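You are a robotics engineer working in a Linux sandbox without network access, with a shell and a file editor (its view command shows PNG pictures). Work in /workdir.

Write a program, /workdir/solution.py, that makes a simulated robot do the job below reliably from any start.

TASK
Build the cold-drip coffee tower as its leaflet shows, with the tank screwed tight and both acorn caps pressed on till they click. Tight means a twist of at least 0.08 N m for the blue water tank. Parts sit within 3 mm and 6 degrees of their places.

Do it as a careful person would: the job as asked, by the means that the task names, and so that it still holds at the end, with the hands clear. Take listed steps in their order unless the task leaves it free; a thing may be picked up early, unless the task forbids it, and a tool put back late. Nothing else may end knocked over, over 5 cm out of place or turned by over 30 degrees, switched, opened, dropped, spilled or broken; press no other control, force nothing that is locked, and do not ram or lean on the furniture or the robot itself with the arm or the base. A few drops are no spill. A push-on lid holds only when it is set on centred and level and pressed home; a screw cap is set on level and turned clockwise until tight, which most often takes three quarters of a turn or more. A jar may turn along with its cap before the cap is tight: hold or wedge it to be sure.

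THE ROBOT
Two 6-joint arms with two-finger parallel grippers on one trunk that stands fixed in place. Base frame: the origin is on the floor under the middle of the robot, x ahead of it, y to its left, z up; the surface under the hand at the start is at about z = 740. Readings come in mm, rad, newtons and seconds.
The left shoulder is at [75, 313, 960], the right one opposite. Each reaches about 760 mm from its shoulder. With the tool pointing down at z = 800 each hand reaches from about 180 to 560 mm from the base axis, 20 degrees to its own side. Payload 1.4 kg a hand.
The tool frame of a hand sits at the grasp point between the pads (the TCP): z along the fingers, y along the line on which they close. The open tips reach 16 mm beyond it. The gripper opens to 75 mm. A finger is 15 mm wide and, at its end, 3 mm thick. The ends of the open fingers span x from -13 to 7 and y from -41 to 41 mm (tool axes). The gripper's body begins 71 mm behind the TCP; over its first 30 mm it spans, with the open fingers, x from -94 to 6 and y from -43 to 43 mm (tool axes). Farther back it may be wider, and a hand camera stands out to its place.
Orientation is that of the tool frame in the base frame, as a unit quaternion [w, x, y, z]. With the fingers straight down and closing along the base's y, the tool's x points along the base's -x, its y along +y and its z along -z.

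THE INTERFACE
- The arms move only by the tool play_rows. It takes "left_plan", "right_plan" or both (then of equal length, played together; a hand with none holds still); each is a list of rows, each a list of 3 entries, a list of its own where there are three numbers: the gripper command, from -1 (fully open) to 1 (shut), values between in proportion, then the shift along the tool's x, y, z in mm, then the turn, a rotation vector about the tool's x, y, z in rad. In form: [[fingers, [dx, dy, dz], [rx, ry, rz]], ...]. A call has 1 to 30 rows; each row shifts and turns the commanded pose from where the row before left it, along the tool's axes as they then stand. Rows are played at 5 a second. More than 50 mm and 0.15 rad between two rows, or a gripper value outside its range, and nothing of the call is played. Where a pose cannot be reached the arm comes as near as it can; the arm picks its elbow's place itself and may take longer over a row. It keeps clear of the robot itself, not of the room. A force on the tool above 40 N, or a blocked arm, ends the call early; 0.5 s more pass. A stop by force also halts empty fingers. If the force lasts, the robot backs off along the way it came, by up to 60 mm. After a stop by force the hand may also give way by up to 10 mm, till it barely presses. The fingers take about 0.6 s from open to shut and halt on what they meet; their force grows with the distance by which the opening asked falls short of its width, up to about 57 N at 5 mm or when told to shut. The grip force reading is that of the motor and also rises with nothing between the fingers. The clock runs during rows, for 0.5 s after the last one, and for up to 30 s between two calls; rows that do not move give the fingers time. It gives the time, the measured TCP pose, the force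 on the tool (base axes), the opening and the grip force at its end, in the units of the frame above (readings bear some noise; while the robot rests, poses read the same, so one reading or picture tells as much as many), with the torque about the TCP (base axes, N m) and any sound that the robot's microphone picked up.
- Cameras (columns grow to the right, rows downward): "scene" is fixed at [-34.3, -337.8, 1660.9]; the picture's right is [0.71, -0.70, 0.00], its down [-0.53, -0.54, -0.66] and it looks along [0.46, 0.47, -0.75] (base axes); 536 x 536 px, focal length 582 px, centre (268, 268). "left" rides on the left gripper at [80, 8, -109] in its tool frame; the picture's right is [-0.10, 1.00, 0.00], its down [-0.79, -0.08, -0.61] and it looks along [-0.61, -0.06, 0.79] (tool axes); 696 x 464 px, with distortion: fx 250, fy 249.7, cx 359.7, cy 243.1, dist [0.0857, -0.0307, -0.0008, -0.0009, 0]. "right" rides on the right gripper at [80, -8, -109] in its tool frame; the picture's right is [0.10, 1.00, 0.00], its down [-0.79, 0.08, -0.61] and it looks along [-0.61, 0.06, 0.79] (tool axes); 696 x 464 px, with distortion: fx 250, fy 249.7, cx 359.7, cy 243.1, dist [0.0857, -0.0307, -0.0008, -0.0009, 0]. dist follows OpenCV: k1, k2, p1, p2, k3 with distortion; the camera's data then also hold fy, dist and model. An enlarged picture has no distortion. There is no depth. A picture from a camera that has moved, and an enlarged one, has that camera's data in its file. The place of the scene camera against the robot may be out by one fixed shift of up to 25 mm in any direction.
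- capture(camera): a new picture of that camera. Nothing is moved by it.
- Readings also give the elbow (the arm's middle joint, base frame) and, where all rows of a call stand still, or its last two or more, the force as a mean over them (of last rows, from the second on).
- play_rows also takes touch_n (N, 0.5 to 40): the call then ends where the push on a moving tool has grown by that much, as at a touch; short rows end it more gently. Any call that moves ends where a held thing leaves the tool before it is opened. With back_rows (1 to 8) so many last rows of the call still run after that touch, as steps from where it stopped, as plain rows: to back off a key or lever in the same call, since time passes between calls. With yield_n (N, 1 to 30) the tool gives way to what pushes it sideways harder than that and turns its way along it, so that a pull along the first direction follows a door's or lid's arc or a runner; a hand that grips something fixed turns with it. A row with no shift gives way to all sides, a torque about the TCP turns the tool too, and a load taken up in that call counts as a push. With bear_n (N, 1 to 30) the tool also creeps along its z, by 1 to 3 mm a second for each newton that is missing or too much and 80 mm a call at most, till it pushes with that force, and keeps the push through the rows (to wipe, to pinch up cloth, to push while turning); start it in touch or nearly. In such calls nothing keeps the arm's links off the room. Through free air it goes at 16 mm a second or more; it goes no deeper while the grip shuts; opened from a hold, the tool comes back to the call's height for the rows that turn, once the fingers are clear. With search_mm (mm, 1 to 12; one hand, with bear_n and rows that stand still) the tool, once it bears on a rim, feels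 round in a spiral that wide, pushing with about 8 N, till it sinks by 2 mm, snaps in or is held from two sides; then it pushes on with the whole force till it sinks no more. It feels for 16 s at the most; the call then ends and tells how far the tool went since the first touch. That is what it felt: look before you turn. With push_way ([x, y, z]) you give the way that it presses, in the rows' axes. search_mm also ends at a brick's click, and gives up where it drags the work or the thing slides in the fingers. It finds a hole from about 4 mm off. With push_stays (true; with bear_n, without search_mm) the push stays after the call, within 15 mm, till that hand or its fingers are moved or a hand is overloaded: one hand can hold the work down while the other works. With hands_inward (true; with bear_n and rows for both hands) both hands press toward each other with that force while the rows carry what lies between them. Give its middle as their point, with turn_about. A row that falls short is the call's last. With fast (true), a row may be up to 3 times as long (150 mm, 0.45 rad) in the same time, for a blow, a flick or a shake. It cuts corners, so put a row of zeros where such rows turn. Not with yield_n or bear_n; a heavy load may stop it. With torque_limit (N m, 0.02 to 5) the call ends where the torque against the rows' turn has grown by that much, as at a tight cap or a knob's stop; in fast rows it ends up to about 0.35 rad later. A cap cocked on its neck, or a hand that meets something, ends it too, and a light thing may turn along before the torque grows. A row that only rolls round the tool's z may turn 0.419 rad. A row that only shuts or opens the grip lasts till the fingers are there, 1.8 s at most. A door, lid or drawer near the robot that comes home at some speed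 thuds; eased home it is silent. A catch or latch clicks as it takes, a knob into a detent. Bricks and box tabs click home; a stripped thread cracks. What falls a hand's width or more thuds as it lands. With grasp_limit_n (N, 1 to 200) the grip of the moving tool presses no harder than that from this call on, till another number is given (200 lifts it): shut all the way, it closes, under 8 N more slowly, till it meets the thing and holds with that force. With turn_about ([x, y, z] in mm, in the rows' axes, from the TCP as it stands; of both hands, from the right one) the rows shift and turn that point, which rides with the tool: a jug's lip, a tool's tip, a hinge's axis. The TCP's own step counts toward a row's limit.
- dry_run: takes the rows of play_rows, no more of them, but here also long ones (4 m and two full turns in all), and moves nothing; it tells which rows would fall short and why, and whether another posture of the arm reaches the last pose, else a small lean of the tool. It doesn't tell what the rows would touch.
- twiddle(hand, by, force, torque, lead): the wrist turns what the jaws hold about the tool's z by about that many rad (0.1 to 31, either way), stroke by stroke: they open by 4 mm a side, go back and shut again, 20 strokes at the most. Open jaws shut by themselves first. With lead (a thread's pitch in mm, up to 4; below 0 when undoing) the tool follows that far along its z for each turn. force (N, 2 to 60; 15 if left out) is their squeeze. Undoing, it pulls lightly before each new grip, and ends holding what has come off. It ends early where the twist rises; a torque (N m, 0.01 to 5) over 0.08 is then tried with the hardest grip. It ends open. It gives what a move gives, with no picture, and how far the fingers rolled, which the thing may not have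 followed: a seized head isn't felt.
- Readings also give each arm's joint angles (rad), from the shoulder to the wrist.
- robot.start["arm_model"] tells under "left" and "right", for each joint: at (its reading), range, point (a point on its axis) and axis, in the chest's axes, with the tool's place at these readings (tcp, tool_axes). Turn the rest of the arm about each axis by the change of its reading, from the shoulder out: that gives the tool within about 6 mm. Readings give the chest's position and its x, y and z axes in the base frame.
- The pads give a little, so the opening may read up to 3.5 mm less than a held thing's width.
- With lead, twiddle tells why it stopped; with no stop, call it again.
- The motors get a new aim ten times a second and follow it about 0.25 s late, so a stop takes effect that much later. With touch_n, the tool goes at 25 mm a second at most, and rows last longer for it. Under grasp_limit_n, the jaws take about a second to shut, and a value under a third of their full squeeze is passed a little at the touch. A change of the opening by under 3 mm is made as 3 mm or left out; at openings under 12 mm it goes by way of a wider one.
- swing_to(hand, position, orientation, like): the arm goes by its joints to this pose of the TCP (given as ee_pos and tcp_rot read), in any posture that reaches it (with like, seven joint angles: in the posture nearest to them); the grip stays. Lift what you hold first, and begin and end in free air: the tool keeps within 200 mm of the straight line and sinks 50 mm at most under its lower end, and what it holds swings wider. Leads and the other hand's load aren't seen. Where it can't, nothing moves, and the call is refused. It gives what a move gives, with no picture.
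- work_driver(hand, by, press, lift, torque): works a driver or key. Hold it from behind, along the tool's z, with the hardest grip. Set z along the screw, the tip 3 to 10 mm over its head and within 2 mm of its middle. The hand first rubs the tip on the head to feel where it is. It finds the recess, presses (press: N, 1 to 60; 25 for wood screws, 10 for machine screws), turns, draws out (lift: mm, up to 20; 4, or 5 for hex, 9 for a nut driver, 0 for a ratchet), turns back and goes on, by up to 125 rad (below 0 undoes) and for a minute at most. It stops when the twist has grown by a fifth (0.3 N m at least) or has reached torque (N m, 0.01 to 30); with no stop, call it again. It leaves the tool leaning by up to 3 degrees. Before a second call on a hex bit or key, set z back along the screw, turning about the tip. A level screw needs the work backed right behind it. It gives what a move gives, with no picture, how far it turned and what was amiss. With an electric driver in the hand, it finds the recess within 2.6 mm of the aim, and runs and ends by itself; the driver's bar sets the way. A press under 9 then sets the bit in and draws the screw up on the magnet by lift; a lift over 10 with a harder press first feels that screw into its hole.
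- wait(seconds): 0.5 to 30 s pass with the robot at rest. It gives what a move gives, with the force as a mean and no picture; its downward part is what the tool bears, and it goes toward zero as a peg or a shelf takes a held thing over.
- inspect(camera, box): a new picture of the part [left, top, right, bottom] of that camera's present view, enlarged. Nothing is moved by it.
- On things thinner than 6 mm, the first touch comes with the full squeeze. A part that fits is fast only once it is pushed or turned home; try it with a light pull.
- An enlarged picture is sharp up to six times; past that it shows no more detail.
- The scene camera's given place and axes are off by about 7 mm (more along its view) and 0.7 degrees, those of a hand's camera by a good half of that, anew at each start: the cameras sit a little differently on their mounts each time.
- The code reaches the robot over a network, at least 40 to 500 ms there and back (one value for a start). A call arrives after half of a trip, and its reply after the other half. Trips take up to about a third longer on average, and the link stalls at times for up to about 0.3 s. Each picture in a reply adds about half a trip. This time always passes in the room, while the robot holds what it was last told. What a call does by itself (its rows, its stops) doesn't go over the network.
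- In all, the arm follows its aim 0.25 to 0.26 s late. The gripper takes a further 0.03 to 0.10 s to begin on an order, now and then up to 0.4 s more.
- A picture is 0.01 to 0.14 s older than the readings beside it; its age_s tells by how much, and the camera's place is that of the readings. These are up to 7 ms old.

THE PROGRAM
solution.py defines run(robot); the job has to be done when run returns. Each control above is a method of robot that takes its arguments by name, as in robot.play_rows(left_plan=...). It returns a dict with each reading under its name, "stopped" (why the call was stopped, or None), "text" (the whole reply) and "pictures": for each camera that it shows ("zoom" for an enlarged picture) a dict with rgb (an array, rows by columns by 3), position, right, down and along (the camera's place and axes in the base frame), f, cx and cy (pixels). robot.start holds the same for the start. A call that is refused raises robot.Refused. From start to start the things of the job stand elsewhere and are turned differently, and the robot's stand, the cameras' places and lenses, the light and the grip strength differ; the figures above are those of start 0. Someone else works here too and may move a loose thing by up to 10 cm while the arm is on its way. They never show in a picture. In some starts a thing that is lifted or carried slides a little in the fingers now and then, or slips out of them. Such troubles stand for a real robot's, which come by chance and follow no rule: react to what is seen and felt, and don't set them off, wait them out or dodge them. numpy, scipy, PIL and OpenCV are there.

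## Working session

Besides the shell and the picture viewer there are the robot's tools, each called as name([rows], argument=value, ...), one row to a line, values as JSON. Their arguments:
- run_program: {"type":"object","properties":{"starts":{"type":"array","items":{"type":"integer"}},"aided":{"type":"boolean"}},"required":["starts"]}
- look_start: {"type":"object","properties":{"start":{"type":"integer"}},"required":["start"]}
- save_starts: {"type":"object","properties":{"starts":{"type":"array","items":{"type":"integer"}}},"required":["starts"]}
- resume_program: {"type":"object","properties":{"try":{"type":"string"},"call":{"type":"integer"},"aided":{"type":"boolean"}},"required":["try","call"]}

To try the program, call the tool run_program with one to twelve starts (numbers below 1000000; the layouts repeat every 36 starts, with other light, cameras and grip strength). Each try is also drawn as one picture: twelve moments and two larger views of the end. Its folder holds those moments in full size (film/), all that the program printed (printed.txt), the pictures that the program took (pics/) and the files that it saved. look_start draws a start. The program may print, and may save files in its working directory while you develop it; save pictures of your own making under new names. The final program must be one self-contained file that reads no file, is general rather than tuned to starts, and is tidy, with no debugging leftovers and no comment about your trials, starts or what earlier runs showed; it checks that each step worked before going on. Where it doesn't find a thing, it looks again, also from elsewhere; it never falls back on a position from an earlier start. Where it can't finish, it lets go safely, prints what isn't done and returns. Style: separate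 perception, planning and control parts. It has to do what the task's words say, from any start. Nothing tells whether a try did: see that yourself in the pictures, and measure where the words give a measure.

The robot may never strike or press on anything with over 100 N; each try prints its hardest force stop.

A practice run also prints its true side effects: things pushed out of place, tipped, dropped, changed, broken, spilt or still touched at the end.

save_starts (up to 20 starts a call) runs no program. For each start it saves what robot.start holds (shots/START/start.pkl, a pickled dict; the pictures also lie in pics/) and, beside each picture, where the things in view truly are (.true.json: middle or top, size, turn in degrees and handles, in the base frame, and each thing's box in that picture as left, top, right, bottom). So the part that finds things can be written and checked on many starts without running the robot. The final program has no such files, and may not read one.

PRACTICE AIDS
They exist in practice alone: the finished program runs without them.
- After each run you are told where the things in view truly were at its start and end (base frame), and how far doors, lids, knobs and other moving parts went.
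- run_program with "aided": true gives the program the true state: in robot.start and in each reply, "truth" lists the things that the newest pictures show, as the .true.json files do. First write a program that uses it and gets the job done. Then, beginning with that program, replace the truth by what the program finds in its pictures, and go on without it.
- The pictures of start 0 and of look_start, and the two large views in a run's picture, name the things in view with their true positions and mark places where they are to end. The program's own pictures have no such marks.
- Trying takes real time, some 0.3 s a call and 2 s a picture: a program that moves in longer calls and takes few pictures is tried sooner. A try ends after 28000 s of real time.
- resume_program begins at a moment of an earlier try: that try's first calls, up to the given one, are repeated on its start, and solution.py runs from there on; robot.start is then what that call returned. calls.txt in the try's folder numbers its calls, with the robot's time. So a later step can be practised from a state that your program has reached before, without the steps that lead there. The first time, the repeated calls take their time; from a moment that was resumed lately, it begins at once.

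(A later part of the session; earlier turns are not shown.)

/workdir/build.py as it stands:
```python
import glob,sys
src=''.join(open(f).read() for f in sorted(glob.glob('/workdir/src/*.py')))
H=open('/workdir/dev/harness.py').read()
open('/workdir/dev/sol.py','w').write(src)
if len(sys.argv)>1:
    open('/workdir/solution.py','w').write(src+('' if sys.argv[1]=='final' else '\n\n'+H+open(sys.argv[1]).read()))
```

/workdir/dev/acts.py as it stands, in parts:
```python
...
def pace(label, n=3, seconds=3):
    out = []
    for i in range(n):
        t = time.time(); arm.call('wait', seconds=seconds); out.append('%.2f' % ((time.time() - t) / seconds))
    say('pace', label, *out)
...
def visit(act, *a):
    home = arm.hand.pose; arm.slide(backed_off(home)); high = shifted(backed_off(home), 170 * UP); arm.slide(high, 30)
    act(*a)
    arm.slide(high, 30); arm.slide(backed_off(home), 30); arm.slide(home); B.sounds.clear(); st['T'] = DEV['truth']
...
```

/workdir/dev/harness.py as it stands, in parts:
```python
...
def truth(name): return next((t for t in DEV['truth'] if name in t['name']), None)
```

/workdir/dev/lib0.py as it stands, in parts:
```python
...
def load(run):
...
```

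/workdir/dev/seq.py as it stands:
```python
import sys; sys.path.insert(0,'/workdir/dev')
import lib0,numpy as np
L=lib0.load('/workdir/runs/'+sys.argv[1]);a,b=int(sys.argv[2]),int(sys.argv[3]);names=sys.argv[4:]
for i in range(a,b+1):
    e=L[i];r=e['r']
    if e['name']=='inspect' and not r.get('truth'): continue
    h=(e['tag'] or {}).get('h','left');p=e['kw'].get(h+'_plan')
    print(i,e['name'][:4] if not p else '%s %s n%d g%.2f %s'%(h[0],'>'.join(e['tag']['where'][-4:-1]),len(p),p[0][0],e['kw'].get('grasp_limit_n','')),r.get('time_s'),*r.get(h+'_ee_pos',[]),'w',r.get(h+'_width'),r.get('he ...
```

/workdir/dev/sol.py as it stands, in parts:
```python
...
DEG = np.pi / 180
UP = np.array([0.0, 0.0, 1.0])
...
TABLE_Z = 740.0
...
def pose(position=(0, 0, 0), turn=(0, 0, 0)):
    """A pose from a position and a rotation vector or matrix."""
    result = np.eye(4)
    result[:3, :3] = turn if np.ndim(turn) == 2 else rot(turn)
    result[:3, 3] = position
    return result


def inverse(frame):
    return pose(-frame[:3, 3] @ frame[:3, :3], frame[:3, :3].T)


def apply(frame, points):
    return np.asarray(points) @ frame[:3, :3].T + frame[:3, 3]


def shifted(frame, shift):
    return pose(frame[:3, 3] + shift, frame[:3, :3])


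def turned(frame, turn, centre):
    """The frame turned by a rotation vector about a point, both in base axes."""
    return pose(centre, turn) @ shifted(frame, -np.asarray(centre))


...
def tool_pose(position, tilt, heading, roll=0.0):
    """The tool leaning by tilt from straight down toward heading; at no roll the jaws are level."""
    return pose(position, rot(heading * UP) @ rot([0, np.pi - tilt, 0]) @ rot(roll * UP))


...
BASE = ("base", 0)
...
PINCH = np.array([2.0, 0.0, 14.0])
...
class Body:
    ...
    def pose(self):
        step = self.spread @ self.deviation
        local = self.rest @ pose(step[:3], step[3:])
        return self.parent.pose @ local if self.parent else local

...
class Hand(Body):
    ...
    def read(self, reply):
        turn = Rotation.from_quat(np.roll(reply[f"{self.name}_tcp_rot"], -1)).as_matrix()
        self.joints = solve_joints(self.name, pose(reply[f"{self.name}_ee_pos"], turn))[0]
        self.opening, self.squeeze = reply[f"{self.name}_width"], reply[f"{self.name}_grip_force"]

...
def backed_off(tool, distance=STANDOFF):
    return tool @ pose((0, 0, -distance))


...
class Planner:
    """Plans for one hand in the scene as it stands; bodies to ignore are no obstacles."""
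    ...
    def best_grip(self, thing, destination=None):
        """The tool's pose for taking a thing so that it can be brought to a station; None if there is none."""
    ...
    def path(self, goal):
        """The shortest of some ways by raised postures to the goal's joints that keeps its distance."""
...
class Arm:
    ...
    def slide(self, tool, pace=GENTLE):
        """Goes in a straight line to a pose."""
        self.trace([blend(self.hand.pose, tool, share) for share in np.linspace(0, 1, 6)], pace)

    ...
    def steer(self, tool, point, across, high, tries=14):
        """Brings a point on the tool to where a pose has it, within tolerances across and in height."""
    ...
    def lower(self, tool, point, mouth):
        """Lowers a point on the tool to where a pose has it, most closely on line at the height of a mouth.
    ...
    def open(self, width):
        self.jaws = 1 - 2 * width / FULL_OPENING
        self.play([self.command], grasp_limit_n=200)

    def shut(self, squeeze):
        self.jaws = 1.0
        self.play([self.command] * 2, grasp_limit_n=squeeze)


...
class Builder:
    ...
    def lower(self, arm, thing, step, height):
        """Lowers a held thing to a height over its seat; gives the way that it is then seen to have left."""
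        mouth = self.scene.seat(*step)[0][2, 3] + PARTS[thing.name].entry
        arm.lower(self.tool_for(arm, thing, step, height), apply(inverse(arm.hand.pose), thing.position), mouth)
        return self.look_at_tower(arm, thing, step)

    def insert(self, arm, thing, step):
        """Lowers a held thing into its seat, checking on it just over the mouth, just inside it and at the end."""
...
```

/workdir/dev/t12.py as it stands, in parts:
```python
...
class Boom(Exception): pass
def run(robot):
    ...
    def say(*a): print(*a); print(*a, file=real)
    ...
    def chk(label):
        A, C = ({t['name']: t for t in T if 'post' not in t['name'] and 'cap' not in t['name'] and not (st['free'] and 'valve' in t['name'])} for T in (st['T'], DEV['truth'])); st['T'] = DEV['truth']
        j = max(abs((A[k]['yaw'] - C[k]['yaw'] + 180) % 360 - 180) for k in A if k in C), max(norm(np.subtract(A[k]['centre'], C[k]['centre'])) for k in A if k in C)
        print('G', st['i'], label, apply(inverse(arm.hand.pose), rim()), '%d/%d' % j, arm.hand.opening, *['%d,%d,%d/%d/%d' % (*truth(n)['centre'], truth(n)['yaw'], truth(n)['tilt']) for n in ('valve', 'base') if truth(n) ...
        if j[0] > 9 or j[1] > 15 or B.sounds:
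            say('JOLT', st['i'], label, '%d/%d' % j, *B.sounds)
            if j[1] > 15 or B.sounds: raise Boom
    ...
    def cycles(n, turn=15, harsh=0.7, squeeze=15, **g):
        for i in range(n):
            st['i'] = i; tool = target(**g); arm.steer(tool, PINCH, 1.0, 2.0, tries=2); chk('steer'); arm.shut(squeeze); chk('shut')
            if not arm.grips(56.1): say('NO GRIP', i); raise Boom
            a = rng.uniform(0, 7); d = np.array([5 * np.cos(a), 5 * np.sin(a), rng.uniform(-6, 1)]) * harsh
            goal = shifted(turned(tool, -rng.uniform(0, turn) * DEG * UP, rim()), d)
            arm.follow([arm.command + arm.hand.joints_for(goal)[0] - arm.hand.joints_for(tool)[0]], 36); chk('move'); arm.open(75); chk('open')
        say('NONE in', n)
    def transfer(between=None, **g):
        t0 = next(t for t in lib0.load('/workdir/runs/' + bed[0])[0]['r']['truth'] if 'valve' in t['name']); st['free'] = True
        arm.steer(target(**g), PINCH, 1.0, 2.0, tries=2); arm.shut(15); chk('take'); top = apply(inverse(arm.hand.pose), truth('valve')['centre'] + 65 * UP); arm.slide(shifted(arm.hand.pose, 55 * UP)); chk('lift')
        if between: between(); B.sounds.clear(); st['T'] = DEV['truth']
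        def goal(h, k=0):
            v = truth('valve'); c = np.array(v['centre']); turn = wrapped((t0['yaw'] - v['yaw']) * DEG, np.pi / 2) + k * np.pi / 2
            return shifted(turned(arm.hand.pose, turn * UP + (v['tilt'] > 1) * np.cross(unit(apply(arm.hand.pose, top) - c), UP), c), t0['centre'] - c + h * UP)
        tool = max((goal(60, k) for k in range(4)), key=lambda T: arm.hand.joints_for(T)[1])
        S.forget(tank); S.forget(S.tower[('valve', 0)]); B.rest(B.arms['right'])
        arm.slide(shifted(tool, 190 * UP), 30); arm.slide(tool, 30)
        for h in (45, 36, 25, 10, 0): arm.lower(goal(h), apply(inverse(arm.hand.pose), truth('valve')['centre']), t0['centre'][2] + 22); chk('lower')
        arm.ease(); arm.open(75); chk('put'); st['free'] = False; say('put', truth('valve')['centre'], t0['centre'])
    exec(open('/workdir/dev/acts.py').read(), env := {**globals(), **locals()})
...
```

```bash
cd /workdir && cat >> dev/acts.py <<'E'
def knock():
    shelf = S.tower[('square-hole shelf', 0)]; u = S.tower[BASE].pose[:3, 1]; u = u * np.sign(u[0])
    tool = tool_pose(shelf.position, 40 * DEG, np.arctan2(u[1], u[0])) @ pose(-PINCH)
    arm.slide(shifted(tool, -70 * u + 50 * UP), 30); arm.slide(shifted(tool, -50 * u)); arm.slide(shifted(tool, 45 * u), 8); arm.slide(shifted(tool, -60 * u + 80 * UP), 20)
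    pace('knocked', 3); say('left', truth('square')['centre'], truth('square')['tilt'], *B.sounds)
E
cat > dev/variants.txt <<'E'
transfer(dh=-14); visit(knock); cycles(20, turn=8)
E
```

```text
(no output)
```

resume_program(try="053_start54", call=970, aided=true)

```text
start 54: the program ran to its end; ended at 1363 s after 66 calls; force stops 0; side effects: none; picture: runs/075_start54/film.png
truly, at the start (base frame, mm): tower base middle [563.0, 202.0, 753.0], turned -118.0 degrees; cork pad middle [372.0, 606.0, 756.0], turned -123.0 degrees; small carafe middle [345.0, 517.0, 770.0], turned -95.0 degrees; carafe funnel middle [365.0, 393.0, 750.0], turned -83.0 degrees; two-pin post middle [621.0, 12.0, 809.0], turned -86.0 degrees; two-pin post middle [625.0, -48.0, 809.0], turned -86.0 degrees; round-hole shelf middle [493.0, 477.0, 757.0], turned -77.0 degrees; brass collar middle [412.0, 312.0, 747.0], turned -100.0 degrees; amber brew cup middle [370.0, 220.0, 770.0], turned -97.0 degrees; stemmed filter middle [414.0, 136.0, 765.0], turned -88.0 degrees; drip dish middle [383.0, 56.0, 747.0], turned -94.0 degrees; socket post middle [629.0, -108.0, 798.0], turned -86.0 degrees; socket post middle [633.0, -168.0, 798.0], turned -86.0 degrees; square-hole shelf middle [584.0, 498.0, 757.0], turned -77.0 degrees; drip valve middle [507.0, -16.0, 772.0], turned -106.0 degrees; tank lid middle [460.0, -222.0, 752.0], turned -89.0 degrees
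truly, at the end (base frame, mm): tower base middle [563.0, 202.0, 753.0], turned -118.0 degrees; cork pad middle [563.0, 202.0, 754.0], turned -166.0 degrees; small carafe middle [563.0, 203.0, 789.0], turned -144.0 degrees; carafe funnel middle [458.0, 306.0, 750.0], turned -55.0 degrees; two-pin post middle [598.0, 256.0, 814.0], turned -67.0 degrees; two-pin post middle [537.0, 143.0, 814.0], turned -81.0 degrees; round-hole shelf middle [571.0, 198.0, 856.0], turned -118.0 degrees; brass collar middle [571.0, 198.0, 862.0], turned -111.0 degrees; amber brew cup middle [572.0, 197.0, 875.0], turned -94.0 degrees; stemmed filter middle [573.0, 197.0, 874.0], turned -60.0 degrees; drip dish middle [575.0, 196.0, 906.0], turned -69.0 degrees; socket post middle [609.0, 250.0, 914.0], turned -33.0 degrees; socket post middle [548.0, 137.0, 914.0], turned -50.0 degrees; square-hole shelf middle [585.0, 189.0, 952.0], turned -118.0 degrees; drip valve middle [486.0, -159.0, 756.0], turned 86.0 degrees; tank lid middle [349.0, -298.0, 752.0], turned -82.0 degrees
put [508.0, -16.0, 772.0] [507.0, -16.0, 772.0]
pace knocked 0.77 0.73 0.69
left [585.0, 189.0, 952.0] 10
JOLT 2 shut 161/140
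```

```bash
cd /workdir && sed -i 's/arm.slide(shifted(tool, 45 \* u), 8)/arm.slide(shifted(tool, 95 * u), 8)/' dev/acts.py && cat > dev/variants.txt <<'E'
transfer(dh=-14); visit(knock); cycles(20, turn=8)
E
python3 dev/seq.py 070_start54 13 18 square "socket" base leaf 2>&1 | cut -c1-250 | head
```

```text
13 l slide>trace>follow n10 g1.00  1279.3 488.1 248.0 1062.1 w 54.8  tower:563,202,753/-118/0 socke:593,258,913/-41/0 socke:532,146,913/-47/0 squar:562,202,951/-119/0
14 l slide>trace>follow n13 g1.00  1282.5 486.0 246.5 948.8 w 54.8  tower:563,202,753/-118/0 socke:593,258,913/-41/0 socke:532,146,913/-47/0 squar:562,202,951/-119/0
15 l slide>trace>follow n16 g1.00  1286.4 562.6 204.6 942.0 w 54.8  tower:565,201,758/-118/7 socke:639,233,912/-43/22 socke:578,121,912/-49/22 squar:621,170,948/-119/22
16 l slide>trace>follow n15 g1.00  1290.0 519.1 228.9 1062.2 w 54.8 thud tower:563,202,753/-118/0 socke:699,180,759/-94/83 socke:629,73,758/-93/82 squar:632,148,764/-123/83
17 wait 1293.7 519.1 228.9 1062.2 w 54.8  tower:563,202,753/-118/0 socke:699,180,759/-94/83 socke:629,73,758/-93/82 squar:632,148,764/-123/83
18 r rest>travel>follow n15 g-1.00  1297.3 294.6 -419.2 1017.8 w 74.5  tower:563,202,753/-118/0 socke:699,180,759/-94/83 socke:629,73,758/-93/82 squar:632,148,764/-123/83
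```

resume_program(try="053_start54", call=970, aided=true)

```text
start 54: the program ran to its end; ended at 1355 s after 61 calls; force stops 0; side effects: none; picture: runs/076_start54/film.png
truly, at the start (base frame, mm): tower base middle [563.0, 202.0, 753.0], turned -118.0 degrees; cork pad middle [372.0, 606.0, 756.0], turned -123.0 degrees; small carafe middle [345.0, 517.0, 770.0], turned -95.0 degrees; carafe funnel middle [365.0, 393.0, 750.0], turned -83.0 degrees; two-pin post middle [621.0, 12.0, 809.0], turned -86.0 degrees; two-pin post middle [625.0, -48.0, 809.0], turned -86.0 degrees; round-hole shelf middle [493.0, 477.0, 757.0], turned -77.0 degrees; brass collar middle [412.0, 312.0, 747.0], turned -100.0 degrees; amber brew cup middle [370.0, 220.0, 770.0], turned -97.0 degrees; stemmed filter middle [414.0, 136.0, 765.0], turned -88.0 degrees; drip dish middle [383.0, 56.0, 747.0], turned -94.0 degrees; socket post middle [629.0, -108.0, 798.0], turned -86.0 degrees; socket post middle [633.0, -168.0, 798.0], turned -86.0 degrees; square-hole shelf middle [584.0, 498.0, 757.0], turned -77.0 degrees; drip valve middle [507.0, -16.0, 772.0], turned -106.0 degrees; tank lid middle [460.0, -222.0, 752.0], turned -89.0 degrees
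truly, at the end (base frame, mm): tower base middle [563.0, 202.0, 753.0], turned -118.0 degrees; cork pad middle [563.0, 202.0, 754.0], turned -166.0 degrees; small carafe middle [564.0, 203.0, 789.0], turned -144.0 degrees; carafe funnel middle [458.0, 306.0, 750.0], turned -55.0 degrees; two-pin post middle [598.0, 256.0, 815.0], turned -66.0 degrees; two-pin post middle [537.0, 143.0, 814.0], turned -82.0 degrees; round-hole shelf middle [571.0, 197.0, 856.0], turned -118.0 degrees; brass collar middle [572.0, 196.0, 862.0], turned -110.0 degrees; amber brew cup middle [574.0, 196.0, 875.0], turned -94.0 degrees; stemmed filter middle [575.0, 196.0, 874.0], turned -60.0 degrees; drip dish middle [578.0, 194.0, 906.0], turned -68.0 degrees; socket post middle [610.0, 249.0, 914.0], turned -29.0 degrees; socket post middle [549.0, 136.0, 914.0], turned -48.0 degrees; square-hole shelf middle [587.0, 189.0, 952.0], turned -118.0 degrees; drip valve middle [571.0, -2.0, 753.0], turned -98.0 degrees; tank lid middle [460.0, -222.0, 752.0], turned -89.0 degrees
put [505.0, -15.0, 794.0] [507.0, -16.0, 772.0]
pace knocked 0.83 0.78 0.84
left [587.0, 189.0, 952.0] 11
NO GRIP 0
```

```bash
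cd /workdir && cat >> dev/acts.py <<'E'
def dropit():
    shelf = S.tower[('square-hole shelf', 0)]
    tool = Planner(S, arm.hand, [*S.tower.values(), B.hands['right']]).best_grip(shelf)
    arm.slide(backed_off(tool), 30); arm.steer(tool, PINCH, 1.2, 1.5, tries=4); arm.shut(35); say('shelf', arm.hand.opening)
    up = shifted(tool, 75 * UP); arm.slide(up); down = shifted(tool, (400, 170, TABLE_Z + 200) - shelf.position)
    arm.slide(shifted(down, (up[2, 3] - down[2, 3]) * UP), 20); arm.slide(turned(down, 0.4 * shelf.pose[:3, 0], down[:3, 3]), 20)
    arm.open(75); arm.slide(shifted(down, 90 * UP), 30); pace('dropped', 3); say('left', truth('square')['centre'], truth('square')['tilt'], *B.sounds)
E
python3 - <<'E'
s=open('/workdir/dev/t12.py').read()
old="        for h in (45, 36, 25, 10, 0): arm.lower(goal(h), apply(inverse(arm.hand.pose), truth('valve')['centre']), t0['centre'][2] + 22); chk('lower')\n"
new="""        for attempt in range(4):
            for h in (45, 36, 25, 10, 0)[2 * bool(attempt):]: arm.lower(goal(h), apply(inverse(arm.hand.pose), truth('valve')['centre']), t0['centre'][2] + 22); chk('lower')
            if truth('valve')['centre'][2] < 776: break
            arm.slide(goal(30))
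"""
assert old in s
open('/workdir/dev/t12.py','w').write(s.replace(old,new))
E
cat > dev/variants.txt <<'E'
transfer(dh=-14); visit(dropit); cycles(20, turn=8)
E
python3 build.py dev/t12.py
```

```text
(no output)
```

resume_program(try="053_start54", call=970, aided=true)

```text
start 54: the program ran to its end; ended at 1323 s after 48 calls; force stops 0; side effects: tower block tipped; tower upper0 on the floor; tower top on the floor; tower cap0 on the floor; tower cap1 on the floor; tower upper1 is still touched; picture: runs/077_start54/film.png
truly, at the start (base frame, mm): tower base middle [563.0, 202.0, 753.0], turned -118.0 degrees; cork pad middle [372.0, 606.0, 756.0], turned -123.0 degrees; small carafe middle [345.0, 517.0, 770.0], turned -95.0 degrees; carafe funnel middle [365.0, 393.0, 750.0], turned -83.0 degrees; two-pin post middle [621.0, 12.0, 809.0], turned -86.0 degrees; two-pin post middle [625.0, -48.0, 809.0], turned -86.0 degrees; round-hole shelf middle [493.0, 477.0, 757.0], turned -77.0 degrees; brass collar middle [412.0, 312.0, 747.0], turned -100.0 degrees; amber brew cup middle [370.0, 220.0, 770.0], turned -97.0 degrees; stemmed filter middle [414.0, 136.0, 765.0], turned -88.0 degrees; drip dish middle [383.0, 56.0, 747.0], turned -94.0 degrees; socket post middle [629.0, -108.0, 798.0], turned -86.0 degrees; socket post middle [633.0, -168.0, 798.0], turned -86.0 degrees; square-hole shelf middle [584.0, 498.0, 757.0], turned -77.0 degrees; drip valve middle [507.0, -16.0, 772.0], turned -106.0 degrees; tank lid middle [460.0, -222.0, 752.0], turned -89.0 degrees
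truly, at the end (base frame, mm): tower base middle [563.0, 202.0, 753.0], turned -119.0 degrees; cork pad middle [563.0, 202.0, 754.0], turned -166.0 degrees; small carafe middle [564.0, 202.0, 789.0], turned -144.0 degrees; carafe funnel middle [458.0, 306.0, 750.0], turned -55.0 degrees; two-pin post middle [532.0, 146.0, 813.0], turned -129.0 degrees; round-hole shelf middle [562.0, 202.0, 855.0], turned -119.0 degrees; brass collar middle [562.0, 202.0, 860.0], turned -107.0 degrees; amber brew cup middle [561.0, 202.0, 874.0], turned -56.0 degrees; stemmed filter middle [561.0, 203.0, 873.0], turned -6.0 degrees; drip dish middle [561.0, 202.0, 905.0], turned 22.0 degrees; socket post middle [2551.0, -4888.0, 9.0], turned -5.0 degrees; socket post middle [5.0, -203.0, 865.0], turned -63.0 degrees; square-hole shelf middle [-46.0, -472.0, 5.0], turned 155.0 degrees; drip valve middle [865.0, -116.0, 753.0], turned 173.0 degrees; tank lid middle [460.0, -222.0, 752.0], turned -89.0 degrees; acorn cap middle [1479.0, 111.0, 85.0], turned 169.0 degrees
put [507.0, -16.0, 772.0] [507.0, -16.0, 772.0]
shelf 48.2
EXC -1 the left arm stopped: stopped in row 7 (left hand): the held thing left the tool; the commanded pose is now the measured one
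```

```bash
cd /workdir && python3 dev/seq.py 077_start54 43 49 square "socket" valve cap 2>&1 | cut -c1-290 | head; grep TEXT runs/077_start54/out.txt | cut -c1-300
```

```text
43 l slide>trace>follow n21 g-1.00  1315.3 539.8 187.3 1018.4 w 75.0  socke:593,258,913/-35/0 socke:532,146,913/-49/0 squar:562,202,951/-119/0 drip :507,-16,772/-106/0 acorn:593,258,966/-61/0
44 l slide>trace>follow n8 g-1.00  1317.5 556.7 195.9 968.3 w 75.0  socke:593,258,913/-35/0 socke:532,146,913/-49/0 squar:562,202,951/-119/0 drip :507,-16,772/-106/0 acorn:593,258,966/-61/0
45 l visit>dropit>shut n2 g1.00 35 1319.6 556.7 196.3 963.8 w 48.2  socke:593,258,913/-35/0 socke:532,146,913/-49/0 squar:562,202,951/-119/0 drip :507,-16,772/-106/0 acorn:593,258,966/-61/0
46 l slide>trace>follow n9 g1.00  1322.8 557.6 194.9 1029.6 w 11.2 pop, pop, thud, thud, thud, thud socke:2513,-4885,9/175/90 socke:5,-203,865/-63/90 squar:-46,-472,5/155/0 drip :865,-116,753/173/66 acorn:1496,114,93/20/113
Traceback (most recent call last):
  File "/workdir/dev/seq.py", line 5, in <module>
    e=L[i];r=e['r']
      ~^^^
IndexError: list index out of range
   TEXT 46 stopped in row 7 (left hand): the held thing left the tool; the commanded pose is now the measured one ['heard: pop, pop, thud, thud, thud, thud', 'stopped in row 7 (left hand): the held thing left the tool; the commanded pose is now the measured one']
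```

View /workdir/runs/077_start54/film.png

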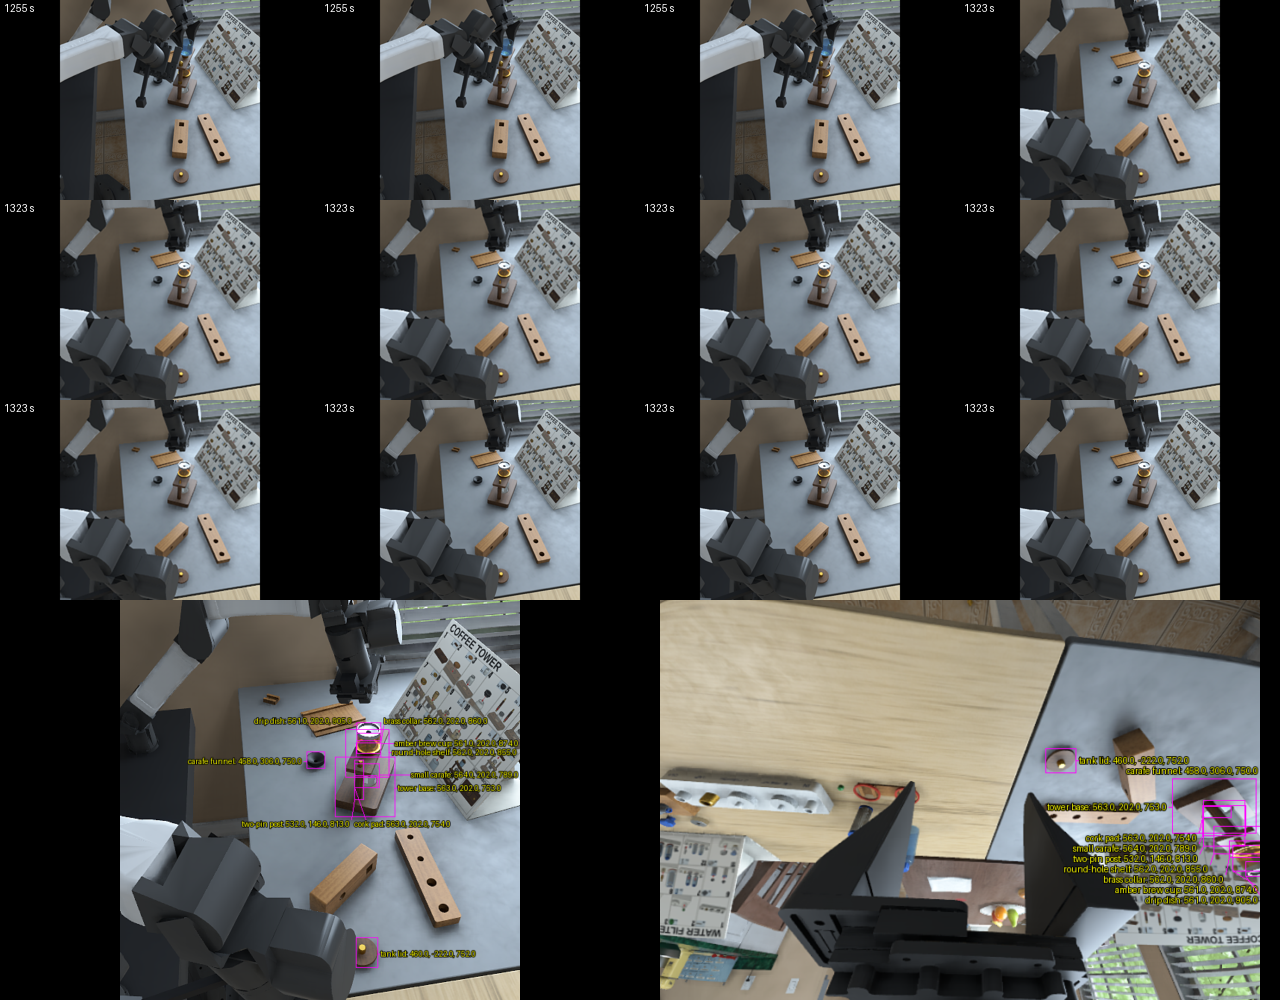

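```bash
cd /workdir
cat > tmp/q.py <<'E'
import sys; sys.path.insert(0,'/workdir/dev')
import lib0, numpy as np
np.set_printoptions(precision=2,suppress=True,linewidth=200)
for run in ('069','071','074','075','070'):
    L=lib0.load('/workdir/runs/%s_start54'%run); n=0
    for i,e in enumerate(L):
        w=(e['tag'] or {}).get('where',[])
        if 'cycles' in w and 'steer' not in w:
            r=e['r']; n+=1
            if n<=9 or n%40==0: print(run,i,w[-2][:4],'t%.1f'%r['time_s'],'dt%.1f'%(r['time_s']-L[i-1]['r']['time_s']),r['left_ee_pos'],r['left_width'],r['left_grip_force'],np.array(r['left_joint angles']),r['left_wrist_force'], r['right_width'])
E
python3 tmp/q.py | cut -c1-200 | head -40
```

```text
069 37 shut t1308.0 dt2.5 [502.4, -20.7, 848.8] 55.2 15.2 [ 0.6   0.73  0.    1.45  0.29  1.46 -0.13] [0.1, -1.0, 1.0] 74.5
069 38 foll t1309.4 dt1.4 [502.5, -18.4, 850.9] 55.2 14.3 [ 0.57  0.75  0.    1.41  0.35  1.33 -0.31] [-4.3, 1.1, -2.0] 74.5
069 39 open t1310.4 dt1.0 [506.2, -16.3, 852.1] 75.0 0.0 [ 0.57  0.75  0.    1.41  0.34  1.32 -0.32] [-2.0, 1.0, -0.5] 74.5
071 58 shut t1364.9 dt2.4 [503.2, -20.6, 850.9] 55.0 15.6 [ 0.6   0.73  0.    1.44  0.29  1.45 -0.13] [2.7, -2.3, -0.2] 74.5
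071 59 foll t1366.3 dt1.4 [503.3, -20.7, 854.4] 55.5 17.2 [ 0.57  0.74  0.    1.41  0.35  1.32 -0.31] [-5.1, 2.2, -1.6] 74.5
071 60 open t1367.4 dt1.1 [504.3, -21.4, 856.5] 74.5 1.1 [ 0.57  0.74  0.    1.4   0.35  1.31 -0.31] [-4.1, 1.7, 0.4] 74.5
074 66 shut t1375.2 dt2.4 [500.2, -20.0, 849.0] 55.0 14.8 [ 0.6   0.73  0.    1.46  0.29  1.45 -0.13] [-0.3, 0.6, 0.4] 74.5
074 67 foll t1376.4 dt1.2 [500.5, -18.0, 850.7] 55.0 15.1 [ 0.59  0.73  0.    1.45  0.31  1.38 -0.23] [-4.3, 2.0, -1.1] 74.5
074 68 open t1377.4 dt1.0 [501.8, -16.2, 850.7] 75.0 0.0 [ 0.58  0.73  0.    1.45  0.31  1.38 -0.23] [-4.5, 0.7, -0.2] 74.5
075 55 shut t1346.0 dt2.4 [502.3, -20.0, 849.4] 55.0 15.9 [ 0.6   0.74  0.    1.44  0.31  1.45 -0.13] [-0.6, 0.8, 0.2] 74.5
075 56 foll t1347.3 dt1.3 [502.9, -18.9, 848.9] 55.0 15.5 [ 0.58  0.75  0.    1.42  0.33  1.38 -0.23] [-5.0, 1.5, -0.7] 74.5
075 57 open t1348.3 dt1.0 [505.0, -17.3, 848.9] 75.0 0.1 [ 0.58  0.75  0.    1.41  0.33  1.38 -0.23] [-4.7, 2.2, 0.6] 74.5
075 59 shut t1352.5 dt2.4 [502.3, -21.8, 849.6] 55.5 15.5 [ 0.6   0.73  0.    1.45  0.29  1.45 -0.13] [1.4, -1.2, 0.0] 74.5
075 60 foll t1353.8 dt1.3 [503.2, -20.8, 849.4] 55.5 15.4 [ 0.6   0.73  0.    1.45  0.28  1.43 -0.16] [6.5, -4.3, 0.2] 74.5
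075 61 open t1354.8 dt1.0 [502.2, -20.2, 847.5] 74.5 0.1 [ 0.6   0.73  0.    1.46  0.28  1.43 -0.16] [3.1, -2.8, -1.3] 74.5
075 64 shut t1362.5 dt5.5 [505.5, -24.9, 849.9] 0.0 0.1 [ 0.61  0.75  0.    1.41  0.32  1.45 -0.13] [-2.8, 1.7, 0.0] 74.5
070 57 shut t1337.9 dt2.4 [502.2, -22.0, 851.5] 55.0 15.0 [ 0.6   0.73  0.    1.44  0.3   1.45 -0.13] [1.5, -3.7, 0.3] 74.5
070 58 foll t1339.4 dt1.5 [501.3, -19.3, 854.7] 55.0 15.4 [ 0.58  0.73  0.    1.42  0.34  1.33 -0.31] [-4.0, 2.3, -0.9] 74.5
070 59 open t1340.4 dt1.0 [502.0, -18.5, 854.9] 75.0 0.0 [ 0.57  0.73  0.    1.42  0.34  1.32 -0.32] [-3.7, 2.1, -1.2] 74.5
070 63 shut t1346.7 dt2.4 [499.3, -20.5, 849.6] 55.5 14.2 [ 0.6   0.72  0.    1.48  0.27  1.45 -0.13] [1.9, -1.0, 0.6] 74.5
070 64 foll t1348.0 dt1.3 [499.8, -18.6, 848.7] 55.5 13.9 [ 0.59  0.72  0.    1.48  0.27  1.42 -0.2 ] [-6.1, 2.8, -0.2] 74.5
070 65 open t1349.0 dt1.0 [499.8, -18.9, 849.1] 75.0 0.1 [ 0.59  0.72  0.    1.48  0.27  1.41 -0.2 ] [0.1, -1.6, 0.1] 74.5
070 69 shut t1355.2 dt2.9 [498.9, -21.4, 850.6] 55.5 15.0 [ 0.61  0.72  0.    1.46  0.28  1.45 -0.12] [-2.0, 1.9, 0.5] 74.5
070 70 foll t1356.4 dt1.2 [499.4, -21.3, 850.2] 55.5 14.8 [ 0.6   0.73  0.    1.45  0.3   1.44 -0.15] [-5.0, 3.1, 1.3] 74.5
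070 71 open t1357.4 dt1.0 [498.6, -22.0, 850.4] 75.0 0.0 [ 0.61  0.73  0.    1.45  0.3   1.44 -0.15] [-3.3, 2.7, 0.5] 74.5
070 124 shut t1439.0 dt2.6 [494.0, -19.0, 851.1] 54.8 14.7 [ 0.61  0.7   0.    1.5   0.27  1.46 -0.12] [0.9, 1.0, 0.8] 74.5
070 184 foll t1534.2 dt1.4 [483.0, -9.4, 851.9] 55.8 10.3 [ 0.58  0.66  0.    1.56  0.27  1.33 -0.33] [-1.3, -0.2, -0.1] 74.5
070 244 open t1626.5 dt1.0 [481.5, -9.5, 849.8] 75.0 0.1 [ 0.59  0.66  0.    1.58  0.26  1.36 -0.28] [-2.9, 1.9, -1.1] 74.5
```

```bash
cd /workdir && ls runs/070_start54/film | head -20; python3 - <<'E'
import cv2,glob,numpy as np
f=sorted(glob.glob('/workdir/runs/070_start54/film/*'))
a,b=cv2.imread(f[0]),cv2.imread(f[1]); print(a.shape)
d=np.clip(128+3*(a.astype(int)-b),0,255).astype(np.uint8)
c=lambda im: cv2.resize(im[60:480,230:536],None,fx=1.6,fy=1.6)
cv2.imwrite('/workdir/tmp/a.png',np.hstack([c(a),c(b),c(d)]))
E
cat dev/toy/tower.py | head -70
```

```text
00_1255s.png
01_1322s.png
02_1322s.png
03_1391s.png
04_1391s.png
05_1465s.png
06_1465s.png
07_1543s.png
08_1543s.png
09_1625s.png
10_1625s.png
11_1662s.png
(400, 640, 3)
import mujoco, numpy as np, sys, time
def ring(ri,ro,z0,z1,n=16,x=0):
    w=ro*np.tan(np.pi/n); r=(ri+ro)/2
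    return ''.join('<geom type="box" size="%g %g %g" pos="%g %g %g" euler="0 0 %g"/>'%((ro-ri)/2e3,w/1e3,(z1-z0)/2e3,(x+r*np.cos(a))/1e3,r*np.sin(a)/1e3,(z0+z1)/2e3,a) for a in np.arange(n)*2*np.pi/n)
def cyl(r,z0,z1): return '<geom type="cylinder" size="%g %g" pos="0 0 %g"/>'%(r/1e3,(z1-z0)/2e3,(z0+z1)/2e3)
def box(x0,x1,y0,y1,z0,z1): return '<geom type="box" size="%g %g %g" pos="%g %g %g"/>'%((x1-x0)/2e3,(y1-y0)/2e3,(z1-z0)/2e3,(x0+x1)/2e3,(y0+y1)/2e3,(z0+z1)/2e3)
def plate(L,W,z0,z1,holes):
    s='';x=-L/2
    for c,r,sq in holes:
        h=r if sq else r+2
        s+=box(x,c-h,-W/2,W/2,z0,z1)+box(c-h,c+h,h,W/2,z0,z1)+box(c-h,c+h,-W/2,-h,z0,z1)+('' if sq else ring(r,r+3,z0,z1,12 if r<10 else 16,c)); x=c+h
    return s+box(x,L/2,-W/2,W/2,z0,z1)
def build(seed,opt,flags,solimp='0.95 0.99 0.001',solref='0.005 1',tower=True):
    g=np.random.default_rng(seed); B=[]
    def body(n,x,z,geo,yaw=None,y=0): B.append('<body name="%s" pos="%g %g %g" euler="0 0 %g"><freejoint/>%s</body>'%(n,x/1e3+g.uniform(-1,1)*1.5e-4,y/1e3+g.uniform(-1,1)*1.5e-4,z/1e3,g.uniform(0,7) if yaw is None else yaw,geo))
    y=0 if tower==1 else 300
    if tower:
      body('base',0,0,box(-90,90,-50,50,0,10)+plate(180,100,10,26,[(-64,5.6,0),(0,28.3,0),(64,5.6,0)]),0,y)
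      body('cork',0,10,cyl(27.4,0,9),y=y); body('carafe',0,19,cyl(27,0,4)+ring(24.4,27.2,4,45)+ring(18.2,21,45,60),y=y); body('funnel',0,71,ring(5,17,0,8)+ring(15,23,8,20),y=y)
      for e in (-1,1):
        body('lo%d'%e,64*e,12,cyl(5,0,14)+cyl(9,14,98)+cyl(5,98,122),y=y); body('up%d'%e,64*e,120,ring(5.6,9,0,16,12)+cyl(9,16,86)+cyl(5,86,105)+cyl(8.4,96.3,114),y=y)
      body('rs',0,110,plate(160,58,0,10,[(-64,5.6,0),(0,24.8,0),(64,5.6,0)]),0,y); body('collar',0,113,ring(21.5,23.6,0,7)+ring(21.5,28,7,15),y=y)
      body('cup',0,104,cyl(20.5,0,4)+ring(18,20.5,4,24)+ring(18,26,24,27)+ring(23.1,26,27,60),y=y); body('filter',0,108,cyl(17.3,0,3)+cyl(2.5,3,50),y=y); body('dish',0,158,ring(6,22.2,0,6)+ring(22,26,6,15),y=y)
      body('ss',0,206,plate(160,48,0,10,[(-64,5.6,0),(0,9.5,1),(64,5.6,0)]),0,y)
    z=216 if tower==1 else 40
    if tower!=1: body('block',0,0,plate(160,55,0,40,[(0,9.5,1)]),0)
    B.append('<body name="valve" pos="0 0 %g"><freejoint/>%s<body name="tank" pos="0 0 .04" euler="0 0 %g"><joint axis="0 0 1" frictionloss=".005" armature="1e-5"/>%s</body></body>'%((z-31)/1e3,cyl(3,0,11)+box(-8.9,8.9,-8.9,8.9,11,31)+cyl(14,31,33)+ring(9.5,14,33,46,12),g.uniform(0,7),cyl(27,10,14)+ring(25.2,28,10,60)))
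    J=''.join('<joint type="slide" axis="%s" name="s%d" damping="30"/>'%(a,i) for i,a in enumerate(('1 0 0','0 1 0','0 0 1')))+'<joint axis="0 0 1" name="s3" damping="1" armature=".005"/>'
    F=''.join('<body euler="0 -.6 0" gravcomp="1"><joint name="f%d" type="slide" axis="0 %d 0" damping="20" armature=".1"/><geom type="box" size=".007 .0015 .02" pos="0 %g .018" friction="1.2 .02 .001" condim="4" contype="0" mass=".03"/><geom type="box" size=".014 .0015 .012" pos=".007 %g .025" friction="1.2 .02 .001" condim="4" contype="0" mass=".03"/></body>'%(k,s,s*.0015,s*.0015) for k,s in enumerate((1,-1)))
    B.append('<body name="hand" pos="0 0 %g" gravcomp="1">%s<inertial pos="0 0 0" mass="1" diaginertia=".003 .003 .003"/>%s</body>'%((z+49)/1e3,J,F))
    A=''.join('<position joint="s%d" kp="%g"/>'%(i,k) for i,k in enumerate((300,300,400,10)))+'<position joint="f0" kp="20000" kv="200" forcerange="-30 30"/>'
    return mujoco.MjModel.from_xml_string(f'<mujoco><compiler angle="radian"/><size memory="300M"/><option {opt}><flag {flags}/></option><default><geom solimp="{solimp}" solref="{solref}" friction=".6 .005 .0001"/></default><worldbody><geom type="plane" size="2 2 .1"/>{"".join(B)}</worldbody><equality><joint joint1="f0" joint2="f1" solref=".005 1" solimp=".95 .99 .001"/></equality><actuator>{A}</actuator></mujoco>')
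def trial(seed,n,**k):
    m=build(seed,**k); d=mujoco.MjData(m); g=np.random.default_rng(seed); d.qpos[-2:]=d.ctrl[4]=.033; its=[]; t=time.time(); tank=m.body('tank').id; vmax=0
    def go(c,T):
        nonlocal vmax
        a=d.ctrl.copy(); N=int(T/m.opt.timestep)
        for i in range(N):
            d.ctrl[:]=a+(c-a)*min(1,1.5*i/N); mujoco.mj_step(m,d); its.append(d.solver_niter[:max(d.nisland,1)].max()); vmax=max(vmax,np.abs(d.cvel[1:,3:]).max())
    go(d.ctrl.copy(),.3); rest=(d.ncon,np.mean(its[-30:])); vmax=0
    for i in range(n):
        go(np.r_[0,0,0,0,.025],.3); c=np.r_[g.uniform(-3,3,3)/1e3,-g.uniform(0,.2),.025]; go(c,.2); go(np.r_[c[:4],.033],.2); go(np.r_[0,0,0,0,.033],.1)
        if vmax>.6: break
    print(seed,'rest ncon %d it %.1f'%rest,'max it',max(its),'p99 %.0f'%np.percentile(its,99),'vmax %.2f'%vmax,'cycles',i+1,'ms/step %.1f'%(1e3*(time.time()-t)/len(its)),flush=True)
if __name__=='__main__':
    for it in (100,20):
        print('iterations',it)
        for seed in range(2): trial(seed,4,opt='timestep=".002" integrator="implicitfast" cone="elliptic" impratio="10" iterations="%d"'%it,flags='island="disable" multiccd="enable"')
```

View /workdir/tmp/a.png

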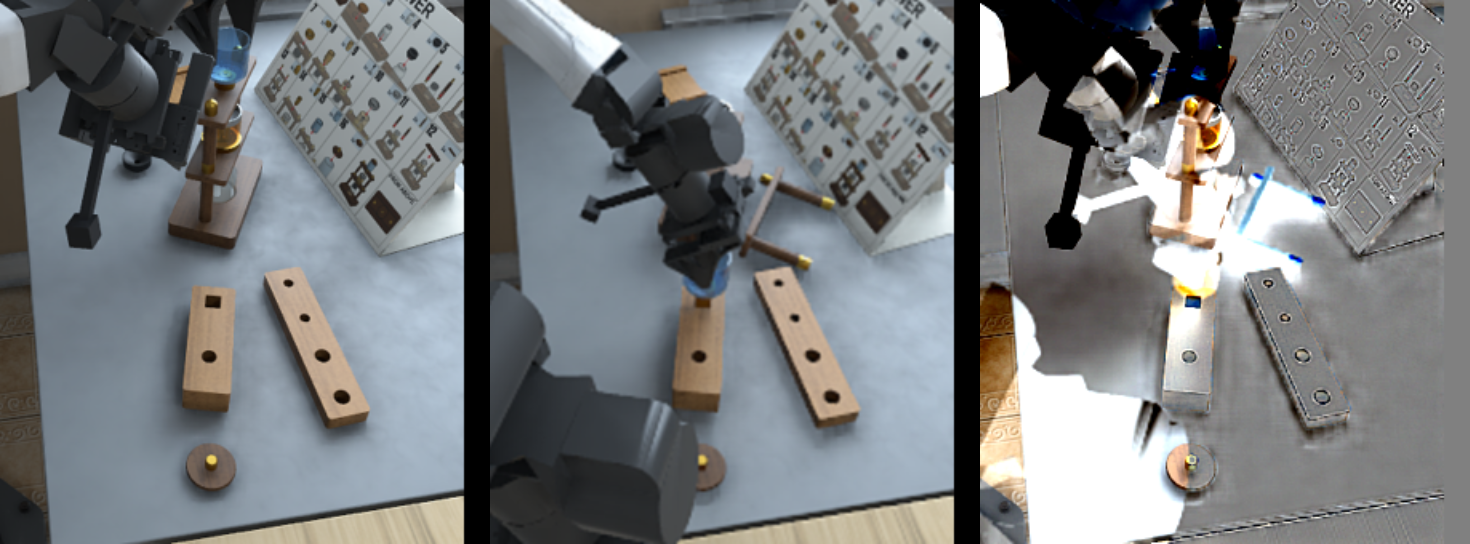

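```bash
cd /workdir/dev/toy && cat > sl.py <<'E'
import mujoco, numpy as np
np.set_printoptions(precision=5,suppress=True,linewidth=200)
print(mujoco.__version__)
for noslip in (0,3):
  for integ in ('Euler','implicitfast'):
    m=mujoco.MjModel.from_xml_string(f'''<mujoco><option noslip_iterations="{noslip}" cone="elliptic" impratio="10" integrator="{integ}" sleep_tolerance="0.003" jacobian="sparse"><flag sleep="enable"/></option><worldbody><geom type="plane" size="1 1 .1"/>
    <body pos="0 0 .03" euler="5 3 20"><freejoint/><geom type="box" size=".1 .03 .01" pos=".01 0 .01"/></body>
    <body pos="0 .3 .03" sleep="never"><freejoint/><geom type="box" size=".03 .03 .01"/></body></worldbody></mujoco>''')
    d=mujoco.MjData(m)
    for i in range(1500): mujoco.mj_step(m,d)
    r=np.zeros(m.nv); mujoco.mj_mulM(m,d,r,d.qacc_smooth)
    print(noslip,integ,d.tree_asleep,'nisl',d.nisland,'res',(r-d.qfrc_smooth)[:6],'qacc',d.qacc[:3],'ws',d.qacc_warmstart[:3],'sm',d.qacc_smooth[:3],d.qfrc_smooth[:3],d.qfrc_constraint[:3])
E
python3 sl.py
```

```text
3.10.0
0 Euler [  0 -11] nisl 1 res [-0. -0.  0. -0. -0.  0.] qacc [-0.   -0.   -9.81] ws [-0.   -0.   -9.81] sm [-0.   -0.   -9.81] [ 0.      0.     -2.3544] [0. 0. 0.]
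0 implicitfast [  0 -11] nisl 1 res [-0. -0.  0.  0. -0.  0.] qacc [-0.    0.   -9.81] ws [-0.    0.   -9.81] sm [-0.    0.   -9.81] [ 0.      0.     -2.3544] [0. 0. 0.]
3 Euler [  0 -11] nisl 1 res [-0.  0. -0.  0.  0.  0.] qacc [ 0.    0.   -9.81] ws [ 0.    0.   -9.81] sm [ 0.    0.   -9.81] [ 0.      0.     -2.3544] [0. 0. 0.]
3 implicitfast [  0 -11] nisl 1 res [ 0. -0.  0.  0.  0. -0.] qacc [-0.   -0.   -9.81] ws [-0.   -0.   -9.81] sm [-0.   -0.   -9.81] [ 0.      0.     -2.3544] [0. 0. 0.]
```

```bash
cd /workdir && cat > tmp/q.py <<'E'
import sys,os,re,glob,numpy as np
for d in sorted(glob.glob('/workdir/runs/05[13]*')+glob.glob('/workdir/runs/023*')):
    marks=[]; tw=False
    for l in open(d+'/out.txt'):
        if 'twists' in l: tw=True
        m=re.match(r'  look (\d+) c(\d+) t(\d+) cpu([\d.]+) tank',l)
        if m and tw:
            tw=False
            try: marks.append((int(m[3]),os.path.getmtime(d+'/L/%03d.jpg'%int(m[1])),int(m[2])))
            except Exception: pass
    if len(marks)>1: print('%-12s'%d.split('/')[-1],*['%.1f'%((b[1]-a[1])/(b[0]-a[0])) for a,b in zip(marks,marks[1:])][:12])
E
python3 tmp/q.py
```

```text
023_start0   4.4 4.4 4.4 4.5 4.8 4.9 4.8 4.5 5.2 4.1 3.6 4.6
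023_start11  4.3 4.5 4.1 4.0 3.9 4.6 4.5 4.7 4.7 4.5 4.4 4.2
023_start13  4.4 4.9
023_start18  4.5 4.6 4.8 4.7 4.5 4.5 4.8 4.8 4.4 4.3 4.1 3.6
023_start3   4.3 4.6 4.6 5.0 4.8 4.6 5.2 4.9 4.9 4.8 2.8 3.9
023_start4   4.4 4.5 4.5 4.8 5.2 4.7 4.8 5.1 5.1 4.4 3.5
023_start6   4.5 4.6 4.5 4.4 4.3 4.6 5.0 4.5 5.0 4.8 4.9 3.7
023_start7   4.7
051_start1   4.3 4.3 4.0 4.4 4.3 4.1 3.3 3.8 3.1 4.0 3.4
051_start13  4.2 4.0 3.4 3.2 2.9 3.2
051_start14  4.1 4.3 4.2 3.6 3.5 3.2 3.7 3.6 3.1 3.6 4.1 4.1
051_start2   4.1 3.7 3.6 3.8 3.9 4.0 3.7 3.5 3.5 3.8 4.3 3.3
051_start4   4.6 4.2 3.9 3.5 3.5 3.8 3.6 3.3 3.9 4.6 4.4
051_start7   3.9 4.2 4.1 3.7 3.3 4.0 3.2 3.4 4.1 3.9 3.3
051_start8   3.6 3.6 4.0 4.3 3.9 3.8 4.0 3.0 3.7 3.6 3.7 4.2
053_start36  3.1 3.6 3.2 2.7 3.2 3.4 3.7 3.3 3.5 3.8 4.2 4.0
053_start39  3.4 3.2 3.4 3.4 3.4 3.3 3.8 4.2 2.9 4.3 3.9 3.3
053_start42  3.5 3.5 3.9 3.4 3.4 3.3 3.7 3.6 3.3 3.6 4.2 4.3
053_start46  2.9 3.2 3.0
053_start51  3.1 3.1 3.4 3.6 3.4 3.6 3.9 3.7 4.2 3.8 3.3
053_start52  4.1
053_start54  3.2 3.5 3.0 3.2 3.3 4.1
053_start55  3.3 3.8 3.3 3.0 4.1 2.9 3.3 3.6 3.6 3.5 3.0 3.9
```

```bash
cd /workdir && cat > dev/variants.txt <<'E'
transfer(dh=-14); visit(dropit); cycles(16, turn=8)
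E
```

```text
(no output)
```

resume_program(try="053_start54", call=970, aided=true)

```text
start 54: the program ran to its end; ended at 1361 s after 62 calls; force stops 0; side effects: tower block tipped; picture: runs/078_start54/film.png
truly, at the start (base frame, mm): tower base middle [563.0, 202.0, 753.0], turned -118.0 degrees; cork pad middle [372.0, 606.0, 756.0], turned -123.0 degrees; small carafe middle [345.0, 517.0, 770.0], turned -95.0 degrees; carafe funnel middle [365.0, 393.0, 750.0], turned -83.0 degrees; two-pin post middle [621.0, 12.0, 809.0], turned -86.0 degrees; two-pin post middle [625.0, -48.0, 809.0], turned -86.0 degrees; round-hole shelf middle [493.0, 477.0, 757.0], turned -77.0 degrees; brass collar middle [412.0, 312.0, 747.0], turned -100.0 degrees; amber brew cup middle [370.0, 220.0, 770.0], turned -97.0 degrees; stemmed filter middle [414.0, 136.0, 765.0], turned -88.0 degrees; drip dish middle [383.0, 56.0, 747.0], turned -94.0 degrees; socket post middle [629.0, -108.0, 798.0], turned -86.0 degrees; socket post middle [633.0, -168.0, 798.0], turned -86.0 degrees; square-hole shelf middle [584.0, 498.0, 757.0], turned -77.0 degrees; drip valve middle [507.0, -16.0, 772.0], turned -106.0 degrees; tank lid middle [460.0, -222.0, 752.0], turned -89.0 degrees
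truly, at the end (base frame, mm): tower base middle [563.0, 202.0, 753.0], turned -118.0 degrees; cork pad middle [563.0, 202.0, 754.0], turned -166.0 degrees; small carafe middle [563.0, 203.0, 789.0], turned -144.0 degrees; carafe funnel middle [458.0, 306.0, 750.0], turned -55.0 degrees; two-pin post middle [533.0, 146.0, 813.0], turned -85.0 degrees; round-hole shelf middle [563.0, 203.0, 855.0], turned -119.0 degrees; brass collar middle [563.0, 203.0, 860.0], turned -109.0 degrees; amber brew cup middle [563.0, 202.0, 874.0], turned -93.0 degrees; stemmed filter middle [562.0, 202.0, 873.0], turned -57.0 degrees; drip dish middle [562.0, 202.0, 905.0], turned -68.0 degrees; socket post middle [391.0, 173.0, 757.0], turned -40.0 degrees; socket post middle [415.0, 47.0, 757.0], turned -40.0 degrees; square-hole shelf middle [441.0, 117.0, 764.0], turned -79.0 degrees; drip valve middle [534.0, -3.0, 753.0], turned -138.0 degrees; tank lid middle [460.0, -222.0, 752.0], turned -89.0 degrees; acorn cap middle [443.0, 183.0, 766.0], turned -67.0 degrees
put [536.0, -6.0, 755.0] [507.0, -16.0, 772.0]
shelf 48.0
pace dropped 0.68 0.67 0.68
left [441.0, 117.0, 764.0] 80
NO GRIP 0
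```

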